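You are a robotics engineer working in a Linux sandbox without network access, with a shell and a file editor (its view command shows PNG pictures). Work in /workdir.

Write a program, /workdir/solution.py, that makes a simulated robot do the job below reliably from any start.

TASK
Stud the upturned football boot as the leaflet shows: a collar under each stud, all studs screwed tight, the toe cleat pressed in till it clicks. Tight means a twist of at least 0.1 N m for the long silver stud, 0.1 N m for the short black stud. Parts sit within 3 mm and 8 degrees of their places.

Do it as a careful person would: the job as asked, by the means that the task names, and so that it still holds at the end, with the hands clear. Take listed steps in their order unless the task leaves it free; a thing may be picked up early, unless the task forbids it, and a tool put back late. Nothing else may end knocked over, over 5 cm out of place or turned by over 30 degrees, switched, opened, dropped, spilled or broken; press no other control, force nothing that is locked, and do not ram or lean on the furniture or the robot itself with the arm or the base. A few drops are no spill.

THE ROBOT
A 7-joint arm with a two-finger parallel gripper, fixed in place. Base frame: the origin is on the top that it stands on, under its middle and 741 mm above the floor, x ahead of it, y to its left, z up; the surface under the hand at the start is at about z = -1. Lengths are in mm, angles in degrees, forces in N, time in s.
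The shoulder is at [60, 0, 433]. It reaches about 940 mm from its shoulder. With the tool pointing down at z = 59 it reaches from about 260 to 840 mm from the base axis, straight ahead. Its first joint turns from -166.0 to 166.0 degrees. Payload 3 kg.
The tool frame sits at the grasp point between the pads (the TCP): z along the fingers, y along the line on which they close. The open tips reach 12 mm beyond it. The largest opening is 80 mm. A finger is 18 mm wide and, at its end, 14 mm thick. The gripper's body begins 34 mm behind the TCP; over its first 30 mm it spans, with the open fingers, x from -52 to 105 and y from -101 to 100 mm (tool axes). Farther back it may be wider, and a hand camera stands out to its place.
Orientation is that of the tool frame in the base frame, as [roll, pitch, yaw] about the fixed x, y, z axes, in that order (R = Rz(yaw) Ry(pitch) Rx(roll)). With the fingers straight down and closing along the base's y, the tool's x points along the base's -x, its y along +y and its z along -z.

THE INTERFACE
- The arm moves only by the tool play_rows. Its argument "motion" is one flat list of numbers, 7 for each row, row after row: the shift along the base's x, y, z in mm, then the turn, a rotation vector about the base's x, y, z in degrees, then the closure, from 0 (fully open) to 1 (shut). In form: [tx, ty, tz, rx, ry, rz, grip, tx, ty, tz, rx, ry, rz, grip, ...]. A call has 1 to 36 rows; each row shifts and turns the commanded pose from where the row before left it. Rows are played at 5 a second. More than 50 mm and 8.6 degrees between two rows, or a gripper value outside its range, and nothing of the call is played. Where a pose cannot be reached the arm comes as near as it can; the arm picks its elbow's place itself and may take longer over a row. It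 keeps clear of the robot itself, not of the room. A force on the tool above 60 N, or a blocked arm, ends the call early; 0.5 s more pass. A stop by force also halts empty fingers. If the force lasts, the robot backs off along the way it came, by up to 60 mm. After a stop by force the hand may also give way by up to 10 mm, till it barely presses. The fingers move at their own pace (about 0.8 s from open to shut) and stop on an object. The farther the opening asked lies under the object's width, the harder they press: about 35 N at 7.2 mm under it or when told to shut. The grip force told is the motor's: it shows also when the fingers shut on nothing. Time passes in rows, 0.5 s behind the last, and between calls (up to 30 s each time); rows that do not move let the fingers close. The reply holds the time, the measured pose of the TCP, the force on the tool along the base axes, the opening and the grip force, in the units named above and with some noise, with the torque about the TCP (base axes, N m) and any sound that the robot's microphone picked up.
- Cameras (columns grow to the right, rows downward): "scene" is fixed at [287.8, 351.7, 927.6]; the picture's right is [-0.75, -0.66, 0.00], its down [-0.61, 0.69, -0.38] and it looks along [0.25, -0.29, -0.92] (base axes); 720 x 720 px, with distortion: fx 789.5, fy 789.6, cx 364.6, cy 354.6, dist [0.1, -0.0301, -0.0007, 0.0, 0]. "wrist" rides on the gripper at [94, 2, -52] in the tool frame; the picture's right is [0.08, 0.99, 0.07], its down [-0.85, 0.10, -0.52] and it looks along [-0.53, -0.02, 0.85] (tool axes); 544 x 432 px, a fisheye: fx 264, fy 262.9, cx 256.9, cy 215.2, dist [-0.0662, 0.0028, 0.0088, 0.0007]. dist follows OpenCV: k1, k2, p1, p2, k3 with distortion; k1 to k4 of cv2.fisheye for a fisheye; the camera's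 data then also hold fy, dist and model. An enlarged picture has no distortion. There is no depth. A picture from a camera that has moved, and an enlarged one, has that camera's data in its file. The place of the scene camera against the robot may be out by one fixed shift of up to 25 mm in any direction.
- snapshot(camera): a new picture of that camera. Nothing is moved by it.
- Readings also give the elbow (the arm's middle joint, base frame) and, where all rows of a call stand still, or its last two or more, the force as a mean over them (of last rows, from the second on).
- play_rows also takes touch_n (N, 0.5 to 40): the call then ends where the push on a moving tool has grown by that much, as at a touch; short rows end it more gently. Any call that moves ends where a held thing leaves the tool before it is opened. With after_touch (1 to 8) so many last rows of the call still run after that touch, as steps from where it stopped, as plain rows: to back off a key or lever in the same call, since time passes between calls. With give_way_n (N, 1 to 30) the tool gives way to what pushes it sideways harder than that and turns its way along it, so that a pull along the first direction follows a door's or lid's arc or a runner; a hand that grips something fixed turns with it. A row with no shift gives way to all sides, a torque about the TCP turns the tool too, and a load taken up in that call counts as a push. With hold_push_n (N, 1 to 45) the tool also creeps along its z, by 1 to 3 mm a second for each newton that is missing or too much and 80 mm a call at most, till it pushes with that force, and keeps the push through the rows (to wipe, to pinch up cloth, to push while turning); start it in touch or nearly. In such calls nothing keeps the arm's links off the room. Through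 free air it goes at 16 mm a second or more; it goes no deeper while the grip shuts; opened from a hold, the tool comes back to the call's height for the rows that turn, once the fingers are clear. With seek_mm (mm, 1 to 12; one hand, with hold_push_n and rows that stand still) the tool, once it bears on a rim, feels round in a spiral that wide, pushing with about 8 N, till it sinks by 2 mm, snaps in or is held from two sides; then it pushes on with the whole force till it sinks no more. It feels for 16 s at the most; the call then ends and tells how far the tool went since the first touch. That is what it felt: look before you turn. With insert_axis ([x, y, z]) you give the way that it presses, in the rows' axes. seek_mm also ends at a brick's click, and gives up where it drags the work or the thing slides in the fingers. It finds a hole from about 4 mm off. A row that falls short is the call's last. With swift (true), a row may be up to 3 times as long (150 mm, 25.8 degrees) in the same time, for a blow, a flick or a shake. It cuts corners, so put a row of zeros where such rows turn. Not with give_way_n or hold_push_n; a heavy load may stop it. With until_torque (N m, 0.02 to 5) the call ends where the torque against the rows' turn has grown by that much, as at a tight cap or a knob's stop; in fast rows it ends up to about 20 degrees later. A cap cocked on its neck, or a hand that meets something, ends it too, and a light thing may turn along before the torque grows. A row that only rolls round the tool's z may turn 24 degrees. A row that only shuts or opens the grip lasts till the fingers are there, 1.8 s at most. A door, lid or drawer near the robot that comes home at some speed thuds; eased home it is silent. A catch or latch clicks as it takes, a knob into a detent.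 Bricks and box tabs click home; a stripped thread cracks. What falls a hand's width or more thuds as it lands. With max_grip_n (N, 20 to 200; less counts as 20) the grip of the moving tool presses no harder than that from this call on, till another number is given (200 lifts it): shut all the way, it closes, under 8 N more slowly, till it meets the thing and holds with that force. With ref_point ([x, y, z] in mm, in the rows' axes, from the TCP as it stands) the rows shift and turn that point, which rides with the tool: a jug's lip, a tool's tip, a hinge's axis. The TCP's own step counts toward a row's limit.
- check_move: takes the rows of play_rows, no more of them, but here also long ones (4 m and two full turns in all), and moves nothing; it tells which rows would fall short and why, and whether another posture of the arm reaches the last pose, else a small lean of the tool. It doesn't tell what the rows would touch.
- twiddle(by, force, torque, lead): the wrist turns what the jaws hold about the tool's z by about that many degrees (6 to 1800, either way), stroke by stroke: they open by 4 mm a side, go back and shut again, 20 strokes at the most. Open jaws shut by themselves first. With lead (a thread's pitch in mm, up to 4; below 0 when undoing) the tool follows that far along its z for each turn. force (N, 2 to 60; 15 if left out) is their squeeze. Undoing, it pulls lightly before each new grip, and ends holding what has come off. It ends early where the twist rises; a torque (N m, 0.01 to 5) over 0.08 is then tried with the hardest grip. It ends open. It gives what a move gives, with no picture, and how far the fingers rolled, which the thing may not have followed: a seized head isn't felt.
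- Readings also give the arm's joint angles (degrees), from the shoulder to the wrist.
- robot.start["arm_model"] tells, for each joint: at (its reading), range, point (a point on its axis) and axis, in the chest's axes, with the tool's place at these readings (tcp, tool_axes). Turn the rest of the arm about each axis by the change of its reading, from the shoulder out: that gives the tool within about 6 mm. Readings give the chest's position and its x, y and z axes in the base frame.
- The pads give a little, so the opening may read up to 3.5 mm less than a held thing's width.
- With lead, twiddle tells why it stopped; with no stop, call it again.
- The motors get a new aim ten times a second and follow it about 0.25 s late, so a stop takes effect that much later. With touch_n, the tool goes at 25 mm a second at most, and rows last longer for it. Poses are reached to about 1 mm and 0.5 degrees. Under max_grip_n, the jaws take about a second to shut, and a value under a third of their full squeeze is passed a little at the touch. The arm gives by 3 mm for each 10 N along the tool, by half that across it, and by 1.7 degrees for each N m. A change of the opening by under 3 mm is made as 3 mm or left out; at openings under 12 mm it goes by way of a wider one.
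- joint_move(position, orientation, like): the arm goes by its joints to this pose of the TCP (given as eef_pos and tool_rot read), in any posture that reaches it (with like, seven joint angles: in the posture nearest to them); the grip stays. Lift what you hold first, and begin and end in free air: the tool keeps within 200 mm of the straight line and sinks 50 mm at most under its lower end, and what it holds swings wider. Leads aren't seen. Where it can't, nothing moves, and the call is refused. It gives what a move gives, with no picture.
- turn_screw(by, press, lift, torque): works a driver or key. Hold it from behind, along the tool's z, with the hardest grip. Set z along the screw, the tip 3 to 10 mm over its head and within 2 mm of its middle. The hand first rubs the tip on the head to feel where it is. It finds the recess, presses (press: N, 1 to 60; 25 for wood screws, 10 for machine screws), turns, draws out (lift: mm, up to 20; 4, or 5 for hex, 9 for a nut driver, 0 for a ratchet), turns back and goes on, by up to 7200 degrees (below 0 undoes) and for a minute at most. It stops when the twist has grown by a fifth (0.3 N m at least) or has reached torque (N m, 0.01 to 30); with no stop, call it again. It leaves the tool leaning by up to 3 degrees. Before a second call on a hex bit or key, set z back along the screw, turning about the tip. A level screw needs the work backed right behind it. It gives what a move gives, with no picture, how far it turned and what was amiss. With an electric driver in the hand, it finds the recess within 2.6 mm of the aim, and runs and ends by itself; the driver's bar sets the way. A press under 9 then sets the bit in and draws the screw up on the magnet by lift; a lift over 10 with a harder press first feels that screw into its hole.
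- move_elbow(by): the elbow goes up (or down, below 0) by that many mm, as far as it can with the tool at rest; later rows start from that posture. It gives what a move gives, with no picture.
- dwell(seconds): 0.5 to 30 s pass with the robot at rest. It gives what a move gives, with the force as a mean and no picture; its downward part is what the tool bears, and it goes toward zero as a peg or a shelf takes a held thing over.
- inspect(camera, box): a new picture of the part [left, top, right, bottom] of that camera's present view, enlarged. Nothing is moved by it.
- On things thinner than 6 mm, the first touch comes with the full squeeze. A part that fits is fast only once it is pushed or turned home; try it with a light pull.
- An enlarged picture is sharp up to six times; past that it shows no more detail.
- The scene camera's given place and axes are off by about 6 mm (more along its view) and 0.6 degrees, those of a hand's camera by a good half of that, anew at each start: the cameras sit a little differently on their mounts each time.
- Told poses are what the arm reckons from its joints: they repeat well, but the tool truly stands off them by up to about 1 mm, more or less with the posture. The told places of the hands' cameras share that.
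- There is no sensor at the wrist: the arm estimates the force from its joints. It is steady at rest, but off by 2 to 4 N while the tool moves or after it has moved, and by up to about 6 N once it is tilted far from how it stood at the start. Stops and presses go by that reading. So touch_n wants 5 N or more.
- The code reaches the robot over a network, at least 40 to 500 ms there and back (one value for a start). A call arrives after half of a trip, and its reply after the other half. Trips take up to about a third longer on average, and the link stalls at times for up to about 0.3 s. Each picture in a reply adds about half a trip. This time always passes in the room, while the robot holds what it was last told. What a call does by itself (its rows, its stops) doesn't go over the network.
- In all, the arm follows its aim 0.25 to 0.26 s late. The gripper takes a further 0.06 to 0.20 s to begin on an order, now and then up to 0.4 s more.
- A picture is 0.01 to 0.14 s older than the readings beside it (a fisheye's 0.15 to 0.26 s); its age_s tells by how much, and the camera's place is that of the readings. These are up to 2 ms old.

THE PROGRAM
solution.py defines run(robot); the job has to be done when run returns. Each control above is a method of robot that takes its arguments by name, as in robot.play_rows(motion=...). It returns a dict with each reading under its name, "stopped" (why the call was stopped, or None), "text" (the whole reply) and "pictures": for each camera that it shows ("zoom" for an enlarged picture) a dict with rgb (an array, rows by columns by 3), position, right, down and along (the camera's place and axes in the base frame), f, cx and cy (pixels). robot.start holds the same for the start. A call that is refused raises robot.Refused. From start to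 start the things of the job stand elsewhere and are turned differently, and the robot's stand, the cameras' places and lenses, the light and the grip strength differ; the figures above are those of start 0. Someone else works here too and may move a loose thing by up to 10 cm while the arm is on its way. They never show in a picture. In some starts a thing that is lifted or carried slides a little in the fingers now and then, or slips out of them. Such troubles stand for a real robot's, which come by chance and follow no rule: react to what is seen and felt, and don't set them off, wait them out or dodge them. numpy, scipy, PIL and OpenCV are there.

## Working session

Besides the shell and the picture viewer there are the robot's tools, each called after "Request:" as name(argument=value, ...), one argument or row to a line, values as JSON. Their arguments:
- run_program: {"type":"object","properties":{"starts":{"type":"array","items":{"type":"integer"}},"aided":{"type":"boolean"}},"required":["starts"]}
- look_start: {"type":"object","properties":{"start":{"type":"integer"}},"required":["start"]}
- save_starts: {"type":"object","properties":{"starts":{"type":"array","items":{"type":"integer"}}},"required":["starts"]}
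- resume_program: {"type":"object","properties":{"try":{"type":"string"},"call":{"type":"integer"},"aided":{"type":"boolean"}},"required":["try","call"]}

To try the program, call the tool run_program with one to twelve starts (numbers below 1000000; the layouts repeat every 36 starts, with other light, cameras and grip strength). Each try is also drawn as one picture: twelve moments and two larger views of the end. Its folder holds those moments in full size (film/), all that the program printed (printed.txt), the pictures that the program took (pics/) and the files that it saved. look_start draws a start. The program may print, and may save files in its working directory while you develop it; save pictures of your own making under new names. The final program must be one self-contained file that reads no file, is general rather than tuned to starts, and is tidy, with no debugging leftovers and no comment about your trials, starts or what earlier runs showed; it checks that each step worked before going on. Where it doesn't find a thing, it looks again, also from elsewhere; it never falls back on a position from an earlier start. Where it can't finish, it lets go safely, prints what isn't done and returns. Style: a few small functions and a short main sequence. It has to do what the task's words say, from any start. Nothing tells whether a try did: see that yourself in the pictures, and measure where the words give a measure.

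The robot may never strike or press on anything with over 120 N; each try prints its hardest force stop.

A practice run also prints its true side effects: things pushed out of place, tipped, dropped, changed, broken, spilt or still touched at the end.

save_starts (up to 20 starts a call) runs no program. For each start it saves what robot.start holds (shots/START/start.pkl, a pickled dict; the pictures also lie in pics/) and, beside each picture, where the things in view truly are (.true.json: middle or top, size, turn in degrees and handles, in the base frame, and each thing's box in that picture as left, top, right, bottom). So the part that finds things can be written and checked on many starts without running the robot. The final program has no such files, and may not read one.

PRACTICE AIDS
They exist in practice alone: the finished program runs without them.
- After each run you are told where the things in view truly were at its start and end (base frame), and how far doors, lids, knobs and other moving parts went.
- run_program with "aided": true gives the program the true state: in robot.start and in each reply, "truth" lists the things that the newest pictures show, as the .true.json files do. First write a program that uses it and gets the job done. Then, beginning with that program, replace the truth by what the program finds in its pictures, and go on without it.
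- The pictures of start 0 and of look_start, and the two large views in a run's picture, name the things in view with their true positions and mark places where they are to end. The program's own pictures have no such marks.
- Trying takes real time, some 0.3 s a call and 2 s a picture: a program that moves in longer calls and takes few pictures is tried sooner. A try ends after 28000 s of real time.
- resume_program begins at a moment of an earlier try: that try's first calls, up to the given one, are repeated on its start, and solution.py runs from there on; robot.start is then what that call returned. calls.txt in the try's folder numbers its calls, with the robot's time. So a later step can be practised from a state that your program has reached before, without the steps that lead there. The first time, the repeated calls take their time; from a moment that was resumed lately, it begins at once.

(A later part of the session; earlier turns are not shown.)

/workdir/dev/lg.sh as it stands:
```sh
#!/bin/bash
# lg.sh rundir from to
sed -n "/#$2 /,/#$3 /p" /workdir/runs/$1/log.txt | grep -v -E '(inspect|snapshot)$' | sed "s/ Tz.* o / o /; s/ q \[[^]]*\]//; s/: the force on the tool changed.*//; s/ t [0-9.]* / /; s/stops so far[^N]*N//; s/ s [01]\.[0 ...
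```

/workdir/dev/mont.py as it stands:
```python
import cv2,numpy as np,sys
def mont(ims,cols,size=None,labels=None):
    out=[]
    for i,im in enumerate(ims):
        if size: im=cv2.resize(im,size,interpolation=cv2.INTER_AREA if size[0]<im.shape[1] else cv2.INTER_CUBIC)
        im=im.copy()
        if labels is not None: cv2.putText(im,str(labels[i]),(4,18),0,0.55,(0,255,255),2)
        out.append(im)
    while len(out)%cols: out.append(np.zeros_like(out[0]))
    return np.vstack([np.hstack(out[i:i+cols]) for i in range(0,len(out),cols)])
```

```bash
cd /workdir && cat src/50_room.py src/60_fetch.py
```

```text
# ---------------------------------------------------------------- room for the hand

def wires(corners, step):
    """Points along all the lines between some corners."""
    return np.vstack([np.linspace(a, b, int(np.linalg.norm(b - a) / step) + 2)
                      for a, b in itertools.combinations(corners, 2)])


FINGER = np.array([(x, y, z) for x in (-9, 9) for y, z in ((0, TIP), (14, TIP), (0, -34), (28, -34))])
FINGER_SKIN = wires(FINGER, 5)
PALM = [np.r_[grid((-22, 22), (-102, 102), [-34]), grid((-32, 32), (-102, 102), (-55, -103))],
        grid((-52, -30), (-16, 16), (-75, -34)), grid((-25, 25), (-95, 0), (-158, -103))]


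def both_fingers(points, gap):
    return [(points + [0, gap / 2, 0]) * [1, side, 1] for side in (1, -1)]


def body_skin(lens):
    """Points on the gripper's body and camera, and on the camera's line of sight to the fingers."""
    camera = lens.pos + grid((-17, 17), (-14, 14), (-30, 0)) @ lens.axes.T
    return np.vstack([wires(corners, 10) for corners in (*PALM, camera, np.outer([0.3, 1], lens.pos))])


def distance(obstacles, points):
    return min(outside(planes, points).min() for planes in obstacles)


def body_room(arm, hand, obstacles):
    links = np.r_[hand.world(np.outer([-150, -200, -250], UP)), np.linspace(wrist(hand), SHOULDER, 12)[:3]]
    return min(distance(obstacles, hand.world(arm.skin)), distance(obstacles, links) - 65)


def finger_room(hand, gap, obstacles):
    return distance(obstacles, hand.world(both_fingers(FINGER_SKIN, gap)))


def in_reach(hand):
    """A first judgement of the joints' ranges; the last joint of a leaning hand is left to the arm's own check."""
    spin = 150 if hand.tilt > 160 else 175
    return all(43 < q[3] < 171 and q[5] > -30 and abs(q[6] + 45) < spin for q in map(posture, (hand, raised(hand, HOVER))))


# ---------------------------------------------------------------- choosing a grasp

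GRIP_HEIGHT = {"collar": 3.8, "stud": 6.0, "cleat": 8.0}
PITCHES, PLAY, PUSH_GAP = range(-65, 91, 5), 8, 30
PAD = grid(np.arange(-7, 7.1, 0.5), [0], np.arange(3, TIP, 0.1))


def family(part):
    return part.kind.split()[-1]


def width(part, hand):
    """How wide a part is between the jaws."""
    return part.scale * np.ptp(SHAPES[part.kind].corners, axis=0)[np.abs(hand.R[:, 1] @ part.R).argmax()]


def slant(part, hand):
    """The pitch that the hand needs to hold this part upright."""
    axis = part.R[:, 2] @ hand.R
    return bearing([-axis[2], axis[0]])


def fit_to_place(part, hand):
    return -28 < slant(part, hand) < 48 and abs(part.R[:, 2] @ hand.R[:, 1]) < 0.5


def hand_on(part, R, side=0):
    """The hand, with axes R, whose pads (or one side of them) take a part most surely, and how slight that hold is."""
    final, pad = fit_to_place(part, hand_at(part.p, R)), PAD[side * PAD[:, 0] >= 5.5 * abs(side)]
    contact = part.world((GRIP_HEIGHT[family(part)] - 2 * (not final)) * UP)
    corners = contact + (np.array([[[-9, 0, TIP]], [[9, 0, TIP]]]) - pad) @ R.T
    free = corners[..., 2] - foot(part)
    if final:
        free = np.minimum(free, part.local(corners)[..., 2] + 3 * (family(part) == "stud"))
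    slight = 1 / (TIP - pad[:, 2]) + 2 / (9 - abs(pad[:, 0])) + 100 * np.maximum(0.8 - free.min(0), 0)
    return hand_at(contact - R @ pad[slight.argmin()], R), slight.min()


def grasp_headings(part, bench):
    """Headings at which the jaws may close on a part, each with a cost."""
    if part.kind == "cleat" and abs(part.R[2, 1]) < 0.3:
        return [(bearing(part.R[:, 1]) + side, 0) for side in (90, -90)]
    if 8 < part.tilt < 172:
        offs = (-8, 0, 8, 90) if abs(part.tilt - 90) < 12 else (-8, 0, 8)
        return [(bearing(part.R[:, 2]) + side + off, abs(off) / 20) for side, off in grid((0, 180), offs)]
    return [(bearing(bench.boot.R[:, 0]) + off, 0) for off in np.arange(0, 360, 7.5)]


def angle_between(a, b):
    return np.degrees(np.arccos(np.clip((np.sum(a.R * b.R) - 1) / 2, -1, 1)))


def reluctance(arm, hand):
    """A cost for turning the hand, for joints near their ends, and for poses like those that have failed."""
    failures = sum(np.linalg.norm(hand.p - other.p) < 15 and angle_between(hand, other) < 25 for other in arm.failed)
    q = posture(hand)
    strain = max(0, 60 - q[3]) / 15 + max(0, -10 - q[5]) / 50 + max(0, abs(q[6] + 45) - 100) / 100
    return np.interp(angle_between(hand, arm.aim), [4, 8, 180], [0, 0.3, 0.45]) + strain + 1.5 * failures


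def cheapest(arm, options, obstacles):
    """The pose, among (cost, pose, opening) options, that costs least once the room round it is counted in."""
    lowest, choice = np.inf, None
    for cost, hand, gap in sorted(((cost + reluctance(arm, hand), hand, gap) for cost, hand, gap in options),
                                  key=lambda option: option[0]):
        if cost < lowest and in_reach(hand) and finger_room(hand, gap, obstacles) > 0.3:
            room = body_room(arm, hand, obstacles)
            cost += max(0, 15 - room) / 15 + 0.4 * (finger_room(hand, gap + 6, obstacles) < 0.3)
            if room > 4 and cost < lowest and arm.reaches(hand):
                lowest, choice = cost, hand
    return choice


def grasps(bench, part):
    """Hand poses that take a part, each with a cost; the dearest are those that call for a second grasp."""
    sides = (0, 1, -1) if 8 < part.tilt < 172 else [0]
    for (heading, cost), pitch, side in itertools.product(grasp_headings(part, bench), PITCHES, sides):
        if part.tilt > 8 or fit_to_place(part, hand_at(part.p, tool_axes(heading, pitch))):
            hand, slight = hand_on(part, tool_axes(heading, pitch), side)
            askew = min(abs(slant(part, hand) - 10), 90)
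            if not fit_to_place(part, hand):
                cost += 3 + np.interp(abs(slant(part, hand)), [90, 120, 150], [0, 1, 5]) * (family(part) == "collar")
            if slight < 5:
                yield cost + slight + askew / 300 + abs(pitch) / 150, hand, width(part, hand) + PLAY


def plan_grasp(arm, bench, part, options=None):
    """The best hand pose for taking a part, or None where there is no room."""
    return cheapest(arm, options or grasps(bench, part), bench.obstacles(part.middle))


# ---------------------------------------------------------------- fetching a part

def travel(arm, bench, goal):
    """Go to a pose by the lowest clear route; where room is scarce, feel the way down."""
    furniture = bench.furniture()
    for height in range(195, 400, 30):
        if all(body_room(arm, hand, furniture[:-1]) > 20
               for hand in route(arm, goal, height) if hand.p[2] > height - 1):
            break
    arm.go(goal, height, **({"touch_n": 9} if body_room(arm, goal, furniture) < 10 else {}))


def pusher(arm, bench, point, way, heading):
    """A hand that stands with both fingers beside a point, ready to push it along a way; None if there is no room."""
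    across = unit(np.cross(UP, point - SHOULDER))
    options = [((abs(lean) + abs(pitch)) / 10, hand_at(point - 22 * way, turn(*lean * across) @ tool_axes(heading + side, pitch)), PUSH_GAP)
               for lean, pitch, side in grid((0, 9, 18), (0, 15, -15), (0, 180))]
    return cheapest(arm, options, bench.obstacles(point))


def push(arm, bench, hand, way, far):
    arm.gap = PUSH_GAP
    travel(arm, bench, raised(hand, 45))
    if arm.lower(hand) > 5:
        raise Trouble("the fingers do not get down to push")
    arm.follow([shifted(hand, (far + 13) * way)], step=3, touch_n=35)
    arm.follow([shifted(arm.aim, -8 * way)])
    bench.boot = shifted(bench.boot, far * way)
    relocate_boot(arm, bench)
    relocate_board(arm, bench)


def boot_push(arm, bench, goal):
    """The next push on the edge of the sole that slides the boot toward a place, if there is one."""
    for x, y, facing, most in (0, 43.5, 97, 60), (0, -42.4, -100, 30), (125, 0, 13, 45), (-125.5, 0, 180, 45):
        edge = bench.boot.world([x, y, 0])
        way = unit(bench.boot.p - edge)
        far = min((goal - bench.boot.p) @ way, most)
        hand = far > 7 and pusher(arm, bench, edge, way, bearing(bench.boot.R[:, 0]) + facing)
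        if hand:
            return hand, way, far
    return None


def board_push(arm, bench, shift):
    """The push on the cleat's block that shifts the whole board, if there is one."""
    edge = bench.board.world(SLOTS[-1] + [15, 0, 0]) + 2 * UP
    hand = pusher(arm, bench, edge, unit(shift), bearing(bench.board.R[:, 0]))
    return hand and (hand, unit(shift), np.linalg.norm(shift))


def make_room(arm, bench, part):
    """Slide the boot, or else the board, a little way so that the hand gets at a part; or else do with less room."""
    options = list(grasps(bench, part))
    places = bench.home.p + grid((-40, -20, 0, 15), (-70, -55, -42, -28, 0, 25, 42), [0]) @ bench.home.R.T
    shifts = sorted(places - bench.boot.p, key=lambda shift: np.abs(shift @ bench.boot.R) @ [2, 1, 0])
    pull = bench.home.p + 36 * bench.home.R @ unit(SLOTS[-1] * [1, 1, 0]) - bench.board.p
    for shift in [*shifts, pull]:
        with_board = shift is pull or bench.board_follows
        moved, along = bench.moved(shift, with_board), shift * with_board * bench.carries(part)
        if (np.linalg.norm(shift) > 10 and moved.boot_has_room()
                and plan_grasp(arm, moved, shifted(part, along), [(c, shifted(hand, along), gap) for c, hand, gap in options])):
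            plan = (boot_push(arm, bench, moved.boot.p) if shift is not pull
                    else board_push(arm, bench, shift) or boot_push(arm, bench, bench.home.p))
            if plan:
                note('make_room', shift @ bench.boot.R, with_board)
                return push(arm, bench, *plan)
    if bench.leeway:
        bench.forget(part.middle)
        raise Trouble(f"there is no room to take the {part.kind}")
    note('make_room leeway')
    bench.leeway = 6.0


def hovering(hand):
    """The pose over a grasp from which the camera sees the part."""
    heading, pitch = attitude(hand)
    return hand_at(hand.p + HOVER * UP, tool_axes(heading, pitch if pitch > -28 else 0))


def look_closely(arm, bench, part, reach=12):
    bench.forget(part.middle)
    view = arm.look(part.middle, 33 + reach)
    seen = recognise(view, bench, [part.kind], part.middle, reach)
    note('seen', seen, bench.boot.local(seen.middle)); show(arm, 'seen', view, [seen], half=24)
    as_before = np.linalg.norm(seen.middle - part.middle) < 3 and seen.R[:, 2] @ part.R[:, 2] > 0.95
    if seen.score > (0.38 if as_before else 0.48):
        bench.enter(seen)
        if seen.kind == part.kind:
            return seen
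    raise Trouble(f"the {part.kind} is not where it was")


def approach(arm, bench, part):
    """Come over a part and look at it closely; gives the part as seen and the hand that takes it, if any."""
    hand = plan_grasp(arm, bench, part)
    for _ in range(4):
        if hand is None:
            return part, None
        note('plan', part, 'heading', wrap(attitude(hand)[0] - bearing(bench.boot.R[:, 0])), 'pitch', attitude(hand)[1], 'slant', slant(part, hand), 'room', body_room(arm, hand, bench.obstacles(part.middle)))
        arm.gap = width(part, hand) + PLAY
        with arm.attempt(hand):
            travel(arm, bench, hovering(hand))
            part = look_closely(arm, bench, part)
        planned, hand = hand, plan_grasp(arm, bench, part)
        if hand and angle_between(hand, planned) < 16 and np.linalg.norm(hand.p - planned.p) < 10:
            break
    return part, hand


def check_hold(arm):
    if not -5 < arm.opening - arm.span < 2:
        raise Trouble(f"the {arm.load.kind} is not held properly")


def let_go(arm):
    """Open the jaws and draw back; gives the part as it was left."""
    part, arm.load = arm.held, None
    arm.jaws(arm.span + PLAY)
    arm.lift(HOVER)
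    arm.aim = arm.hand
    return part


def take(arm, bench, part, hand):
    with arm.attempt(hand):
        arm.span = width(part, hand)
        arm.gap = arm.span + PLAY
        if angle_between(hand, arm.aim) > 16:
            travel(arm, bench, raised(hand, HOVER))
        arm.follow([raised(hand, 22)])
        if arm.lower(hand) > 2.5:
            raise Trouble(f"the fingers do not get down round the {part.kind}")
        arm.jaws(0, 35 if part.kind == "cleat" else 20)
        arm.holds(part)
        try:
            check_hold(arm)
        except Trouble:
            let_go(arm)
            raise
        bench.forget(part.middle)
        arm.lift(HOVER)
        check_hold(arm)


def layings(arm, bench):
    """Hand poses that lay the held part on the sole, each with a cost.

    A collar should come down the right way up; another part on its side, its head to the open side of the boot.
    """
    spots = bench.boot.world(LEDGES if family(arm.load) == "collar" else LEDGES[:1])
    side = bearing(bench.boot.R[:, 0]) - 90 - 15 * np.sign(bench.boot.local(SHOULDER)[0])
    for (rank, spot), heading, pitch in itertools.product(enumerate(spots), range(0, 360, 15), PITCHES):
        R = tool_axes(side + heading, pitch)
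        part = replace(arm.load, R=R @ arm.load.R)
        part = shifted(part, spot - part.middle)
        hand = arm.bringing(part.p, R)
        lowest = min(foot(part, True), hand.world(FINGER)[:, 2].min() - 0.5)
        if family(part) == "collar":
            cost = np.interp(part.tilt, [0, 45, 60, 66, 120, 180], [0, 0.5, 1.5, 9, 9, 4])
        else:
            cost = abs(part.tilt - 90) / 60 + abs(wrap(bearing(part.R[:, 2]) - side)) / 30
        yield cost + rank + abs(pitch) / 100, raised(hand, spot[2] - lowest), arm.span + PLAY


def set_down(arm, bench):
    """Lay the held part on the sole, where the hand can come at it from the side, and see how it lies."""
    hand = cheapest(arm, layings(arm, bench), bench.obstacles(bench.boot.world(WAIST)))
    if hand is None:
        raise Trouble("there is no room on the sole")
    note('set_down', 'heading', wrap(attitude(hand)[0] - bearing(bench.boot.R[:, 0])), 'pitch', attitude(hand)[1], 'slant', slant(arm.held, arm.hand))
    arm.failed.append(hand)
    travel(arm, bench, raised(hand, 25))
    arm.lower(hand, 10)
    part = let_go(arm)
    for spin in (45, -45, 135):
        travel(arm, bench, above(part.middle + 60 * UP, 0, spin))
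        with contextlib.suppress(Trouble):
            return look_closely(arm, bench, raised(part, bench.boot.p[2] + 6 - part.middle[2]), 22)
    raise Trouble(f"the {part.kind} has not stayed on the sole")


def choose(arm, bench, kind):
    """The part of a kind to take next: one on the sole, or else a well-seen one that the hand gets at."""
    if not any(part.kind == kind for part in bench.loose):
        survey(arm, bench)
    parts = sorted((part for part in bench.loose if part.kind == kind), key=lambda part: -part.score)
    if not parts:
        raise Trouble(f"no {kind} is to be seen")
    parts = [part for part in parts if part.middle[2] > bench.boot.p[2]] or parts
    return next((part for part in parts if plan_grasp(arm, bench, part)), parts[0])


def fetch(arm, bench, kind):
    """Get a part of this kind into the fingers in such a way that it can be fitted."""
    for _ in range(7):
        part, hand = approach(arm, bench, choose(arm, bench, kind))
        if hand is None:
            make_room(arm, bench, part)
            continue
        take(arm, bench, part, hand)
        if fit_to_place(part, hand):
            return
        set_down(arm, bench)
    raise Trouble(f"no good hold on the {kind} is found")
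```

```bash
cd /workdir && cat src/70_fit.py src/80_main.py; cat dev/hook.py dev/ed.py; cat dev/t_reg.py dev/t_ex.py
```

```text
# ---------------------------------------------------------------- fitting a part

def hand_screens(arm):
    return [planes_of(arm.hand.world(finger)) for finger in both_fingers(FINGER, arm.opening)]


def plan_placing(arm, bench, place):
    """The heading at which to put the held part in its place."""
    pitch, obstacles = slant(arm.held, arm.hand), bench.obstacles(place.p)
    stand = bench.boot.world(WAIST) + (place.p[2] - foot(place, True)) * UP
    options = []
    first = bearing(place.R[:, 0]) + 90 * (abs(arm.load.R[1, 0]) > 0.7)
    for heading in first + np.arange(0, 360, 180 if place.kind == "cleat" else 15):
        swings = (0, START_TURN / 2, START_TURN) if family(place) == "stud" else [0]
        hands = [arm.bringing(stand, tool_axes(heading, max(0, pitch))),
                 *(arm.bringing(place.p, tool_axes(heading - swing, pitch)) for swing in swings)]
        faults = sum(not in_reach(hand) or body_room(arm, hand, obstacles) < 5
                     or finger_room(raised(hand, 2), arm.span + PLAY, obstacles) < 0.5 for hand in hands)
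        options.append((10 * faults + reluctance(arm, hands[1]), heading, hands))
    for cost, heading, hands in sorted(options):
        if arm.reaches(hands[1], *hands):
            note('placing', wrap(heading - bearing(bench.boot.R[:, 0])), pitch, cost)
            return heading
    raise Trouble(f"the arm cannot bring the {place.kind} to its place")


def locate(view, guess, reach, screens):
    """Find an upright thing near a guess, at the height of the guess."""
    fits = match(view, rolled(guess), reach, 0.3, screens)[:2]
    return best(refine(view, fit, freedom([1, 1, 0], [0, 0, 3]), 0.12, screens) for fit in [guess, *fits])


def apart(view, a, b):
    """The distance between two things across the line of sight."""
    return np.linalg.norm(np.cross(a.p - b.p, unit(a.p - view.pos)))


def gauge(arm, bench, R):
    """Touch the held part down on the sole, and see there just how it sits in the fingers."""
    spot = bench.boot.world(WAIST)
    hand = arm.bringing(spot - foot(replace(arm.load, p=np.zeros(3), R=R @ arm.load.R), True) * UP, R)
    travel(arm, bench, raised(hand, 22))
    check_hold(arm)
    if abs(arm.lower(hand, 8)) > 7:
        raise Trouble("the sole is not felt where it should be")
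    arm.follow([], rest=2)
    view, held, screens = arm.look(arm.held.middle, 25), arm.held, hand_screens(arm)
    loose = freedom([2, 2, 0], [0.5, 3, 4], tool_axes(bearing(R[:, 0])))
    fits = []
    for lean in range(-30, 31, 6):
        guess = rest_on(view, replace(held, R=turn(*lean * R[:, 1]) @ held.R), spot[2], True)
        fit = refine(view, match(view, rolled(guess), 9, 0.3, screens)[0], loose, 0.15, screens)
        surprise = min(abs(slant(fit, hand) - slant(held, hand)), 99 if family(fit) == "stud" else fit.tilt)
        fits.append(replace(rest_on(view, fit, spot[2], True), score=fit.score - surprise / 150))
    part = rest_on(view, refine(view, best(fits), loose / 2, 0.1, screens), spot[2], True)
    note('gauge', part, 'in hand', arm.hand.local(part.p), 'was', arm.load.p, 'slant', slant(part, arm.hand), slant(arm.held, arm.hand)); show(arm, 'held', view, [part], screens)
    if part.score < 0.35:
        raise Trouble(f"the {part.kind} cannot be made out in the fingers")
    arm.holds(part)


def sight(arm, bench, place, R):
    """Hover behind a place and find its exact middle."""
    kind = {"collar": "insert", "stud": "blue collar", "cleat": "holes"}[family(place)]
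    mark = replace(raised(place, bench.boot.p[2] - place.p[2]), kind=kind)
    hover = arm.bringing(mark.p + 34 * R[:, 2] / R[2, 2], R)
    arm.follow([raised(arm.aim, 40), raised(hover, 10), raised(hover, 10), hover], step=25, rest=3)
    view, screens = arm.look((mark.middle + arm.held.middle) / 2, 42), hand_screens(arm)
    seen = locate(view, mark, 12, screens + [planes_of(arm.held.world(SHAPES[place.kind].corners))])
    held = locate(view, arm.held, 7, screens)
    slid = apart(view, held, arm.held)
    note('sight', seen, bench.boot.R.T @ (seen.p - mark.p), 'slid', slid, held.score); show(arm, 'site', view, [seen, held], screens, half=30)
    if seen.score < 0.4 or slid > 1.2:
        raise Trouble(f"the {place.kind} and its place are not seen where they should be")
    bench.boot = shifted(bench.boot, seen.p - mark.p)
    return seen.p


def home_in(arm, hand):
    """Ease down to a pose until the readings agree with it; the joints stick a little."""
    arm.follow([raised(hand, 3)], step=8)
    for height in (1, 0, 1, 0, 1, 0):
        arm.follow([raised(hand, height)])
        if np.hypot(*(arm.hand.p - hand.p)[:2]) < 0.35:
            break


def thread_catches(arm):
    """Give the held stud a first turn under a light push, and try with a light pull whether it stays."""
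    pushed = arm.hand.p[2] - 2
    arm.play([[0, 0, -1, 0, 0, 0]] * 2 + [[0, 0, 0, 0, 0, -START_TURN / 9]] * 9 + [[0] * 6] * 2,
             ref_point=(arm.held.p - arm.hand.p).tolist())
    level = arm.hand.p[2]
    arm.play([[0, 0, (level + 1.5 - pushed) / 3, 0, 0, 0]] * 3 + [[0] * 6] * 2)
    arm.aim = arm.hand
    note('catch', level - pushed, arm.hand.p[2] - level)
    return arm.hand.p[2] - level < 0.45


def offer(arm, bench, place):
    """Lower the held part until it has entered its place."""
    heading = plan_placing(arm, bench, place)
    rim = place.scale * {"collar": INSERT, "stud": COLLAR + SHANK, "cleat": PIN}[family(place)]
    with arm.attempt(arm.bringing(place.p, tool_axes(heading, slant(arm.held, arm.hand)))):
        looking = tool_axes(heading, max(0, slant(arm.held, arm.hand)))
        gauge(arm, bench, looking)
        middle = sight(arm, bench, place, looking)
        R = tool_axes(heading, slant(arm.held, arm.hand))
        arm.follow([arm.bringing(middle + 32 * UP, R)], step=20)
        for offset in (0, 0.8, -0.8):
            spot = middle + turn(0, 0, heading) @ [offset, 0, 0]
            home_in(arm, arm.bringing(spot + (rim + 1.4) * UP, R))
            check_hold(arm)
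            before = (arm.held.p - middle) @ turn(0, 0, heading)
            arm.touch_down(arm.bringing(spot - 2 * UP, R))
            note('offer', place.kind, offset, 'before', before, 'after', (arm.held.p - middle) @ turn(0, 0, heading), 'sunk', rim - (arm.held.p - middle)[2])
            check_hold(arm)
            if thread_catches(arm) if family(place) == "stud" else arm.held.p[2] - middle[2] < rim - 3:
                return
        raise Trouble(f"the {place.kind} does not go in")


def misplacement(arm, bench, place):
    """How far from its place a part is seen to be; a stud is measured from its collar."""
    view, screens = arm.look(place.middle, 32), hand_screens(arm)
    if family(place) == "stud":
        collar = replace(place, kind="blue collar", p=place.world(-COLLAR * UP))
        shift = locate(view, collar, 6, screens + [planes_of(place.world(SHAPES[place.kind].corners))]).p - collar.p
        place, bench.boot = shifted(place, shift), shifted(bench.boot, shift)
    part = locate(view, place, 8, screens + below(place.p[2]))
    note('misplacement', part, apart(view, part, place)); show(arm, 'done', view, [part], screens + below(place.p[2]))
    return apart(view, part, place) if part.score > 0.45 else np.inf


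def check_flat(arm, bench, place):
    if misplacement(arm, bench, place) > 2.5:
        raise Trouble(f"the {place.kind} does not lie flat")


def screw_in(arm, bench, place):
    """Turn a stud stroke by stroke until it withstands the torque and is seen to be down."""
    for spin in (0, 0, 0, 0, 60, -60):
        hand = above(place.p + (TIP + 3.2) * UP, 0, spin)
        arm.gap = 16 * place.scale + PLAY
        arm.go(raised(hand, 20), 0)
        arm.lower(hand)
        arm.jaws(0)
        if arm.opening < 8:
            break
        tight = arm.twiddle()
        arm.gap = 16 * place.scale + PLAY
        arm.lift(HOVER)
        if tight and misplacement(arm, bench, place) < 1.3:
            return
    raise Trouble(f"the {place.kind} does not come tight")


def press_in(arm, bench, place):
    """Press on the cleat with shut fingers until it has clicked and is felt to be down."""
    hand = above(place.world(12 * UP) + TIP * UP)
    for force in (25, 35, 45):
        arm.gap = 0
        arm.go(raised(hand, 20), 0)
        if arm.lower(hand, 5) < -3:
            break
        arm.follow([], rest=12, hold_push_n=force)
        arm.aim, height = arm.hand, arm.hand.p[2] - hand.p[2]
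        arm.lift(HOVER)
        arm.aim = arm.hand
        note('pressed', height, arm.sounds)
        if abs(height) < 2 and ("snap" in arm.sounds or "click" in arm.sounds):
            return
    raise Trouble("the cleat does not click")


# ---------------------------------------------------------------- the job

def recover(arm, bench, regrasp):
    """After a failed try, see where the boot stands and whether the part is still held."""
    if arm.load and arm.opening < arm.span - 5:
        arm.load, bench.loose = None, []
    arm.square_elbow(above(bench.boot.p))
    relocate_boot(arm, bench)
    if arm.load and regrasp and not (arm.load.kind == "cleat" and fit_to_place(arm.held, arm.hand)):
        set_down(arm, bench)


def persist(step, tries, arm, bench):
    """Try a step for the part that is due until it works."""
    for attempt in range(tries):
        try:
            note('=====', step.__name__, *STEPS[bench.done], attempt)
            if attempt:
                recover(arm, bench, regrasp=attempt % 3 == 0)
            return step(arm, bench, seat(bench.boot, *STEPS[bench.done]))
        except Trouble as trouble:
            note('TROUBLE', trouble)
            last = trouble
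    raise last


def fit_part(arm, bench, place):
    if arm.load is None:
        fetch(arm, bench, place.kind)
    offer(arm, bench, seat(bench.boot, *STEPS[bench.done]))
    let_go(arm)
    persist({"collar": check_flat, "stud": screw_in, "cleat": press_in}[family(place)], 2, arm, bench)


def clear_away(arm, bench):
    """Put down what is still held, slide the boot back if it is far from its place, and take the hand away."""
    with contextlib.suppress(Trouble):
        if arm.load and arm.opening > 3:
            set_down(arm, bench)
    for _ in range(5):
        with contextlib.suppress(Trouble):
            plan = np.linalg.norm(bench.boot.p - bench.home.p) > 40 and boot_push(arm, bench, bench.home.p)
            if not plan:
                return travel(arm, bench, above(bench.boot.p + 200 * UP))
            push(arm, bench, *plan)


def run(robot):
    arm, bench = Arm(robot), None
    try:
        bench = find_bench(arm, calibrate(arm, find_boot(arm)))
        note(bench.board, bench.leaflet)
        while bench.done < len(STEPS):
            persist(fit_part, 10, arm, bench)
            bench.done, bench.leeway = bench.done + 1, 0
            keep('state%02d_%d' % (bench.done, arm.robot.n), dict(bench.__dict__, mount=arm.mount, aim=arm.aim, gap=arm.gap))
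    except (Trouble, robot.Refused) as trouble:
        left = collections.Counter(kind for kind, _ in STEPS[bench.done if bench else 0:])
        print(f"Not fitted: {', '.join(f'{count} x {kind}' for kind, count in left.items())} ({trouble}).")
    if bench:
        clear_away(arm, bench)


# ---- development hooks
import pickle, time, traceback
np.set_printoptions(precision=2, suppress=True, linewidth=200)
def _fmt(a):
    if isinstance(a, Thing): return f"<{a.kind} {np.round(a.p,2)} yaw {bearing(a.R[:,0]):.1f} tilt {a.tilt:.1f} s {a.scale:.4f} sc {a.score:.2f}>"
    if isinstance(a, float): return f"{a:.2f}"
    if isinstance(a, (list,tuple)): return '['+', '.join(_fmt(b) for b in a)+']'
    return str(a)
def note(*a):
    with open('log.txt','a') as f: print(*map(_fmt,a),file=f)
def keep(name,obj):
    def plain(o):
        if isinstance(o,(Thing,View)): return dict(o.__dict__)
        if isinstance(o,(list,tuple)): return [plain(x) for x in o]
        if isinstance(o,dict): return {k:plain(x) for k,x in o.items()}
        return o
    pickle.dump(plain(obj),open(name+'.pkl','wb'))
def show(arm,tag,view,things,screens=(),half=18,px=240):
    p=view.patch(things[0].middle,half,2*half/px); im=(255*(np.nan_to_num(p.rgb)/255)**(1/1.5)).astype('u1')[:px,:px,::-1].copy()
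    for t in things:
        for u in t.edges(p,screens)[1]: cv2.circle(im,tuple(int(a) for a in (u*4).round()),3,(0,255,0),-1,cv2.LINE_AA,2)
    cv2.imwrite(f'f{arm.robot.n:04d}_{tag}.png',im); keep(f'f{arm.robot.n:04d}_{tag}',dict(view=replace(view,rgb=cv2.imencode('.jpg',view.rgb,[1,97])[1]),things=things,screens=list(screens),hand=arm.hand,load=arm.load))
class Spy:
    def __init__(s,r): s.r=r; s.start=r.start; s.Refused=r.Refused; s.n=0; s.truth=None
    def __getattr__(s,name):
        def call(**k):
            s.n+=1; L=getattr(s.r,name)(**k)
            if L.get('truth'): s.truth=L['truth']
            extra=[l.split('; the commanded')[0] for l in L['text'].split('\n') if not l.startswith(('joints allow','time','eef','tool_rot','mean force','wrist_','opening','finger_f','joint an','elbow','chest'))]
            o={a:b for a,b in k.items() if a!='motion'}
            if 'eef_pos' in L: note(f"  #{s.n} {name[:4]}{len(k.get('motion',[]))//7}",o or '','t',L['time'],*[str(L[q]).replace(' ','') for q in('eef_pos','tool_rot')],'F',str(L['wrist_force']).replace(' ',''),'Tz',L['wrist_torque'][2],'o',L['opening'],'q',str([round(q) for q in L['joint angles']]).replace(' ',''),*extra)
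            else: note(f"  #{s.n}",name,*(extra if name=='check_move' else []))
            return L
        return call
_run=run
def run(robot):
    t0=time.time()
    try: _run(Spy(robot))
    except Exception: note(traceback.format_exc()); raise
    finally: note('real',time.time()-t0,'cpu',time.process_time())
def sub(f,a,b,n=1):
    f='/workdir/src/'+f.replace('.py','')+'.py'; s=open(f).read(); assert a in s,(f,a); open(f,'w').write(s.replace(a,b,n))
def between(f,a,b,new):
    f='/workdir/src/'+f.replace('.py','')+'.py'; s=open(f).read(); i=s.index(a); j=s.index(b,i) if b else len(s); open(f,'w').write(s[:i]+new+s[j:])
from lib import *
import re
num=lambda b:int(re.findall(r'\d+',b)[-1]); N=0
for d in sorted(glob.glob(f'/workdir/runs/{sys.argv[1]}_*')):
  for f in sorted(glob.glob(d+'/f0[0-7]*_seen.pkl')):
    D=kept(f); n=num(f); t=D['things'][0]
    if t.score<.5: continue
    bs=[b for b in glob.glob(d+'/state*.pkl') if num(b)>=n] or [max(glob.glob(d+'/bench*.pkl'),key=num)]
    arm,bench=world_of(min(bs,key=num)); N+=1
    p=examine(D['view'],bench,t.kind,t.middle,12)
    if np.linalg.norm(p.p-t.p)>.7 or abs(p.score-t.score)>.12: note(f[-28:],t,p)
print(N)
from lib import *
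import time
ims=[]
for f in sys.argv[1:]:
    D=kept(f); d=os.path.dirname(f); n=int(os.path.basename(f)[1:5])
    bs=[b for b in glob.glob(d+'/bench*.pkl')+glob.glob(d+'/state*.pkl') if int(__import__('re').findall(r'\d+',b)[-1])<=n]
    arm,bench=world_of(max(bs,key=lambda b:int(__import__('re').findall(r'\d+',b)[-1]))); t=D['things'][0]; v=D['view']
    mid=t.middle if t.score>.25 or t.p[2]<100 else bench.boot.world([-30,-8,6]); t0=time.time()
    p=examine(v,bench,t.kind,mid,14); note(f[-30:],p,time.time()-t0); ims.append(draw(v,[p],20,240))
cv2.imwrite('/workdir/view/a.png',mont(ims,6,None,['']*len(ims)))
```

```bash
cd /workdir && dev/lg.sh 029_start7 195 235 260 | cut -c1-260; cat dev/lib.py
```

```text
  #195 check_move would fall short: row 5, 6, 7 (row 5: the arm would meet the robots body; short by 0.0 mm and 3.0 degrees; another posture of the arm reaches the last pose)
  #196 check_move would fall short: row 5, 6 (row 5: the arm would meet the robots body; short by 2.0 mm and 20.0 degrees; another posture of the arm reaches the last pose)
  #197 check_move every row is in reach
plan <silver stud [238.31 321.56 138.49] yaw -109.1 tilt 91.8 sc 0.64> heading 71.44 pitch 65.00 slant -26.78 room 10.42
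  #198 play22  [224.9,325.2,213.4] [179.5,-64.8,-17.7] F [-1.4,0.0,2.3] o 27.60
  #199 play6  [226.0,325.3,173.2] [179.9,-64.8,-18.1] F [-3.5,-0.3,2.8] o 27.60
seen <silver stud [238.92 322.91 138.62] yaw -108.3 tilt 92.6 sc 0.45> [-40.56 -11.8    8.74]
  #201 check_move would fall short: row 7, 8, 9 (row 7: joint 1, 7 at its end (1 is at the shoulder); short by 1.0 mm and 4.0 degrees; another posture of the arm reaches the last pose)
  #202 check_move would fall short: row 7, 8, 9 (row 7: joint 1, 7 at its end (1 is at the shoulder); short by 1.0 mm and 3.0 degrees; another posture of the arm reaches the last pose)
  #203 check_move would fall short: row 7, 8, 9 (row 7: the arm would meet the robots body; short by 0.0 mm and 5.0 degrees; another posture of the arm reaches the last pose)
  #204 check_move would fall short: row 8, 9 (row 8: the arm would meet the robots body; short by 0.0 mm and 12.0 degrees; another posture of the arm reaches the last pose)
  #205 check_move would fall short: row 8, 9 (row 8: joint 1, 7 at its end (1 is at the shoulder); short by 2.0 mm and 17.0 degrees; another posture of the arm reaches the last pose)
  #206 check_move would fall short: row 8, 9 (row 8: joint 2, 7 at its end (1 is at the shoulder); short by 2.0 mm and 22.0 degrees; no clear posture reaches the last pose from here; it does with the tool turned by [-10.0, 1.0, -11.0] degrees about the base ax
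  #207 check_move would fall short: row 8, 9 (row 8: the arm would meet the robots body; short by 0.0 mm and 22.0 degrees; another posture of the arm reaches the last pose)
  #208 check_move would fall short: row 7, 8, 9 (row 7: the arm would meet the robots body; short by 0.0 mm and 6.0 degrees; another posture of the arm reaches the last pose)
  #209 check_move would fall short: row 7, 8, 9 (row 7: joint 1, 7 at its end (1 is at the shoulder); short by 2.0 mm and 7.0 degrees; no clear posture reaches the last pose from here; it does with the tool turned by [-9.0, 1.0, -12.0] degrees about the base a
  #210 check_move would fall short: row 7, 8, 9 (row 7: the arm would meet the robots body; short by 0.0 mm and 9.0 degrees; another posture of the arm reaches the last pose)
  #211 check_move every row is in reach
  #212 play1  [226.3,326.1,165.2] [179.9,-65.1,-16.8] F [-1.9,-0.7,2.7] o 27.60
  #213 play6 {touch_n: 6} [226.1,326.5,149.4] [179.9,-65.1,-16.8] F [-1.6,-0.8,2.8] o 27.60 stopped in row 6
TROUBLE the fingers do not get down round the silver stud
===== fit_part silver stud [-90, 20, 0] 2
  #214 play27  [248.1,280.5,259.4] [-179.9,-2.0,-123.9] F [0.3,-0.5,1.4] o 27.60
  #215 play1  [248.1,280.6,259.4] [-179.9,-2.0,-123.8] F [0.2,-0.5,1.4] o 27.60
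  #216 join0 {position: [247.96011850418245, 280.5297185110196, 259.11818803599203], orientation: [-179.97000000167247, -2.0000159036204557, -123.83921561978106], like: [56.17718077976013, -15.886473589754118, 0.0, 165.72532713069864, 0.0, 32.161170684800595, 
  #217 play3  [247.9,280.0,258.9] [180.0,-0.1,-123.8] F [0.8,-0.4,0.7] o 27.60
relocate <boot [247.73 280.2  129.  ] yaw -89.4 tilt 0.0 sc 0.76> [ 0.32 -0.16  0.  ]
  #220 check_move would fall short: row 5, 6 (row 5: the arm would meet the robots body; short by 10.0 mm and 4.0 degrees; another posture of the arm reaches the last pose)
  #221 check_move would fall short: row 5, 6 (row 5: the arm would meet the robots body; short by 17.0 mm and 7.0 degrees; another posture of the arm reaches the last pose)
  #222 check_move would fall short: row 5, 6 (row 5: the arm would meet the robots body; short by 24.0 mm and 10.0 degrees; another posture of the arm reaches the last pose)
  #223 check_move would fall short: row 5, 6 (row 5: the arm would meet the robots body; short by 8.0 mm and 3.0 degrees; another posture of the arm reaches the last pose)
  #224 check_move would fall short: row 5, 6 (row 5: the arm would meet the robots body; short by 14.0 mm and 6.0 degrees; another posture of the arm reaches the last pose)
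  #225 check_move would fall short: row 5, 6 (row 5: the arm would meet the robots body; short by 16.0 mm and 6.0 degrees; no clear posture reaches the last pose from here; it does with the tool turned by [-10.0, 1.0, -11.0] degrees about the base axes)
  #226 check_move would fall short: row 6, 7 (row 6: the arm would meet the robots body; short by 21.0 mm and 9.0 degrees; another posture of the arm reaches the last pose)
  #227 check_move would fall short: row 6, 7 (row 6: the arm would meet the robots body; short by 27.0 mm and 11.0 degrees; another posture of the arm reaches the last pose)
  #228 check_move would fall short: row 5, 6 (row 5: the arm would meet the robots body; short by 26.0 mm and 9.0 degrees; no clear posture reaches the last pose from here; it does with the tool turned by [-8.0, 1.0, -12.0] degrees about the base axes)
  #229 check_move would fall short: row 6, 7 (row 6: the arm would meet the robots body; short by 28.0 mm and 14.0 degrees; another posture of the arm reaches the last pose)
  #230 check_move would fall short: row 6, 7 (row 6: the arm would meet the robots body; short by 28.0 mm and 15.0 degrees; another posture of the arm reaches the last pose)
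  #231 check_move would fall short: row 5, 6 (row 5: the arm would meet the robots body; short by 29.0 mm and 14.0 degrees; another posture of the arm reaches the last pose)
  #232 check_move would fall short: row 5, 6 (row 5: the arm would meet the robots body; short by 10.0 mm and 4.0 degrees; another posture of the arm reaches the last pose)
  #233 check_move would fall short: row 5, 6 (row 5: the arm would meet the robots body; short by 17.0 mm and 7.0 degrees; another posture of the arm reaches the last pose)
  #234 check_move would fall short: row 5, 6 (row 5: the arm would meet the robots body; short by 24.0 mm and 10.0 degrees; another posture of the arm reaches the last pose)
  #235 check_move would fall short: row 5, 6 (row 5: the arm would meet the robots body; short by 8.0 mm and 3.0 degrees; another posture of the arm reaches the last pose)
import sys,glob,json,pickle,os
sys.path.insert(0,'/workdir/dev')
from mont import mont
import types
M=types.ModuleType('sol'); sys.modules['sol']=M
exec(compile(''.join(open(f).read() for f in sorted(glob.glob('/workdir/src/*.py'))),'sol','exec'),M.__dict__)
globals().update({k:v for k,v in M.__dict__.items() if not k.startswith('__')})
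np.set_printoptions(precision=2,suppress=True,linewidth=170)
def load(f,x=None):
    d=json.load(open(f[:-4]+'.json')); d['rgb']=cv2.imread(f)[...,::-1].copy()
    if 'dist' in d: d['dist']=np.array(d['dist'])
    v=View.of(d)
    if x is not None: v=replace(v,pos=v.pos+v.axes@x[:3],axes=v.axes@turn(*x[3:]))
    return v
def draw(view,things,half=20,px=400,screens=(),gain=1.0,mid=None,above=False):
    p=view.patch(things[0].p if mid is None else mid,half,2*half/px,above); im=(255*(np.nan_to_num(p.rgb)/255)**(1/gain)).astype('u1')[:px,:px,::-1].copy()
    for t in things:
        for u in t.edges(p,screens)[1]: cv2.circle(im,tuple((u*4).round().astype(int)),3,(0,255,0),-1,cv2.LINE_AA,2)
    return cv2.resize(im,(px,px))
def things(T,key):
    if isinstance(T,dict): T=T['things']
    return [t for t in T if key in t['name']]
def unplain(o):
    if isinstance(o,dict) and 'focal' in o: return View(o['rgb'] if o['rgb'].ndim==3 else cv2.imdecode(o['rgb'],1),o['pos'],o['axes'],o['focal'],o['centre'],o.get('fisheye',o.get('dist')))
    if isinstance(o,dict) and 'kind' in o and 'R' in o: return Thing(**o)
    if isinstance(o,list): return [unplain(x) for x in o]
    if isinstance(o,dict): return {k:unplain(x) for k,x in o.items()}
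    return o
def kept(f): return unplain(pickle.load(open(f,'rb')))
h=open('/workdir/dev/hook.py').read(); exec(h[h.index('def _fmt'):h.index('def note')])
def note(*a): print(*map(_fmt,a))
M.note=note
def plane(v,T,xs,ys,k,g=10):
    X,Y=np.meshgrid(np.arange(*xs,1/k),np.arange(ys[1],ys[0],-1/k))
    im=sample(v.rgb,v.project(T.world(np.stack([X,Y,0*X],-1))))[...,::-1].copy()
    for a in range(*xs,g): im[::3,int((a-xs[0])*k)]=(0,200,0) if a%50 else (0,0,255)
    for a in range(ys[0]+g,ys[1],g): im[int((ys[1]-a)*k),::3]=(0,200,0) if a%50 else (0,0,255)
    return im
class Rb:
    n=0
    def check_move(s,**k): s.n+=1; return {}
def world_of(f):
    D=kept(f); st=int(f.split('start')[1].split('/')[0]); r=Rb(); r.start=pickle.load(open(f'/workdir/shots/{st%36}/start.pkl','rb')); arm=Arm(r); arm.mount=D.pop('mount')
    b=Bench(**{k:v for k,v in D.items() if k in Bench.__dataclass_fields__})
    if not isinstance(b.home,Thing): b.home=replace(b.boot,p=b.home)
    return arm,b
def why(arm,bench,p,n=6):
    ob=bench.obstacles(p.middle); rows=[]
    for (hd,c),pi in itertools.product(grasp_headings(p,bench),range(-25,56,5)):
        h,sl=hand_on(p,tool_axes(hd,pi))
        if in_reach(h):
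            f=finger_room(h,width(p,h)+PLAY,ob); b=body_room(arm,h,ob)
            rows.append((min(f+4,b),round(wrap(hd-bearing(bench.boot.R[:,0]))),pi,round(f,1),round(b,1),round(sl,1),int(np.argmin([outside(o,h.world(arm.skin)).min() for o in ob]))))
    return [r[1:] for r in sorted(rows)[::-1][:n]]
```

```bash
cd /workdir && grep -n "make_room\|relocate\|^board\|=====\|TROUBLE" runs/029_start5/log.txt | cut -c1-220 | head -50; for s in 7 9 12 17 3 21 1 2 4 5 6 8; do echo "-- $s"; grep "make_room" runs/029_start$s/log.txt; done
```

```text
43:===== fit_part blue collar [-90, 20, 0] 0
89:===== check_flat blue collar [-90, 20, 0] 0
92:===== fit_part blue collar [-90, -20, 0] 0
121:===== check_flat blue collar [-90, -20, 0] 0
124:===== fit_part silver stud [-90, 20, 0] 0
159:===== screw_in silver stud [-90, 20, 0] 0
176:===== fit_part silver stud [-90, -20, 0] 0
210:===== screw_in silver stud [-90, -20, 0] 0
227:===== fit_part orange collar [26, 29.30, 0] 0
258:===== check_flat orange collar [26, 29.30, 0] 0
261:===== fit_part orange collar [76, 26.70, 0] 0
298:===== check_flat orange collar [76, 26.70, 0] 0
301:===== fit_part orange collar [26, -26.70, 0] 0
336:===== check_flat orange collar [26, -26.70, 0] 0
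339:===== fit_part orange collar [76, -29.30, 0] 0
340:make_room [  2.22 -28.3    0.  ] False
350:relocate <boot [479.65 164.44 119.8 ] yaw -4.3 tilt 0.0 s 1.0322 sc 0.69> [-0.38  3.45  0.  ]
355:board <board [483.76 188.52 119.8 ] yaw -4.1 tilt 0.0 s 1.0322 sc 0.73> [-0.5   0.62  0.  ]
384:===== check_flat orange collar [76, -29.30, 0] 0
387:===== fit_part black stud [26, 29.30, 0] 0
430:===== screw_in black stud [26, 29.30, 0] 0
447:===== fit_part black stud [76, 26.70, 0] 0
481:===== screw_in black stud [76, 26.70, 0] 0
498:===== fit_part black stud [26, -26.70, 0] 0
535:===== screw_in black stud [26, -26.70, 0] 0
552:===== fit_part black stud [76, -29.30, 0] 0
593:===== screw_in black stud [76, -29.30, 0] 0
610:===== fit_part cleat [112.20, -4, 0] 0
612:make_room [ 2.07 64.71 -0.  ] False
622:relocate <boot [479.78 192.03 119.8 ] yaw -3.0 tilt 0.0 s 1.0322 sc 0.57> [-2.56 -4.05  0.  ]
627:board <board [484.27 187.85 119.8 ] yaw -4.1 tilt 0.0 s 1.0322 sc 0.64> [0.04 0.01 0.  ]
629:make_room [ 5.27 38.5  -0.  ] False
639:relocate <boot [481.26 217.51 119.8 ] yaw -2.1 tilt 0.0 s 1.0322 sc 0.59> [-0.02 -4.62  0.  ]
644:board <board [484.13 187.7  119.8 ] yaw -4.1 tilt 0.0 s 1.0322 sc 0.56> [-0.08 -0.15  0.  ]
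646:make_room [ 5.45 12.86 -0.  ] False
656:relocate <boot [481.38 222.14 119.8 ] yaw -1.4 tilt 0.0 s 1.0322 sc 0.66> [-0.09 -8.29  0.  ]
661:board <board [484.54 195.27 119.8 ] yaw -4.6 tilt 0.0 s 1.0322 sc 0.52> [-0.21  7.19  0.  ]
664:make_room [20.59  7.48 -0.  ] False
674:relocate <boot [481.64 222.28 119.8 ] yaw -1.3 tilt 0.0 s 1.0322 sc 0.68> [ 0.21 -7.35  0.  ]
679:board <board [484.2  195.33 119.8 ] yaw -4.7 tilt 0.0 s 1.0322 sc 0.52> [-0.33  0.03  0.  ]
682:make_room [20.34  7.37 -0.  ] False
692:relocate <boot [482.15 224.86 119.8 ] yaw -0.4 tilt 0.0 s 1.0322 sc 0.68> [ 0.39 -4.81  0.  ]
697:board <board [484.4  195.34 119.8 ] yaw -4.7 tilt 0.0 s 1.0322 sc 0.51> [-0.14  0.05  0.  ]
700:make_room [20.01  4.39 -0.  ] False
710:relocate <boot [501.83 225.58 119.8 ] yaw 0.4 tilt 0.0 s 1.0322 sc 0.60> [-0.32  0.58  0.  ]
715:board <board [484.76 194.81 119.8 ] yaw -4.3 tilt 0.0 s 1.0322 sc 0.42> [ 0.25 -0.43  0.  ]
749:===== press_in cleat [112.20, -4, 0] 0
766:relocate <boot [503.7  190.42 119.8 ] yaw 1.0 tilt 0.0 s 1.0322 sc 0.59> [0.05 1.64 0.  ]
771:board <board [484.36 187.46 119.8 ] yaw -4.1 tilt 0.0 s 1.0322 sc 0.54> [ 0.43 -7.55  0.  ]
-- 7
make_room [  0.26 -27.74   0.  ] False
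make_room leeway
-- 9
make_room [  0.19 -27.43   0.  ] False
make_room leeway
make_room [ 0.02 33.85  0.  ] False
-- 12
make_room [ 0.53 24.33  0.  ] False
make_room [-1.29 21.78 -0.  ] False
make_room [ -4.55 -34.58  -0.  ] False
make_room [-3.36 16.04 -0.  ] False
-- 17
make_room [ -0.43 -27.88   0.  ] False
make_room [-34.72 -13.65  -0.  ] True
make_room leeway
make_room [ -4.81 -40.01   0.  ] False
make_room [ -7.31 -14.68   0.  ] False
-- 3
make_room [  0.69 -27.9    0.  ] False
-- 21
make_room [ -0.52 -27.98  -0.  ] False
-- 1
make_room [  0.25 -27.26  -0.  ] False
-- 2
-- 4
make_room [  0.72 -27.88  -0.  ] False
make_room [ -1.98 -16.17   0.  ] False
make_room leeway
-- 5
make_room [  2.22 -28.3    0.  ] False
make_room [ 2.07 64.71 -0.  ] False
make_room [ 5.27 38.5  -0.  ] False
make_room [ 5.45 12.86 -0.  ] False
make_room [20.59  7.48 -0.  ] False
make_room [20.34  7.37 -0.  ] False
make_room [20.01  4.39 -0.  ] False
-- 6
make_room [  0.25 -28.07   0.  ] False
-- 8
```

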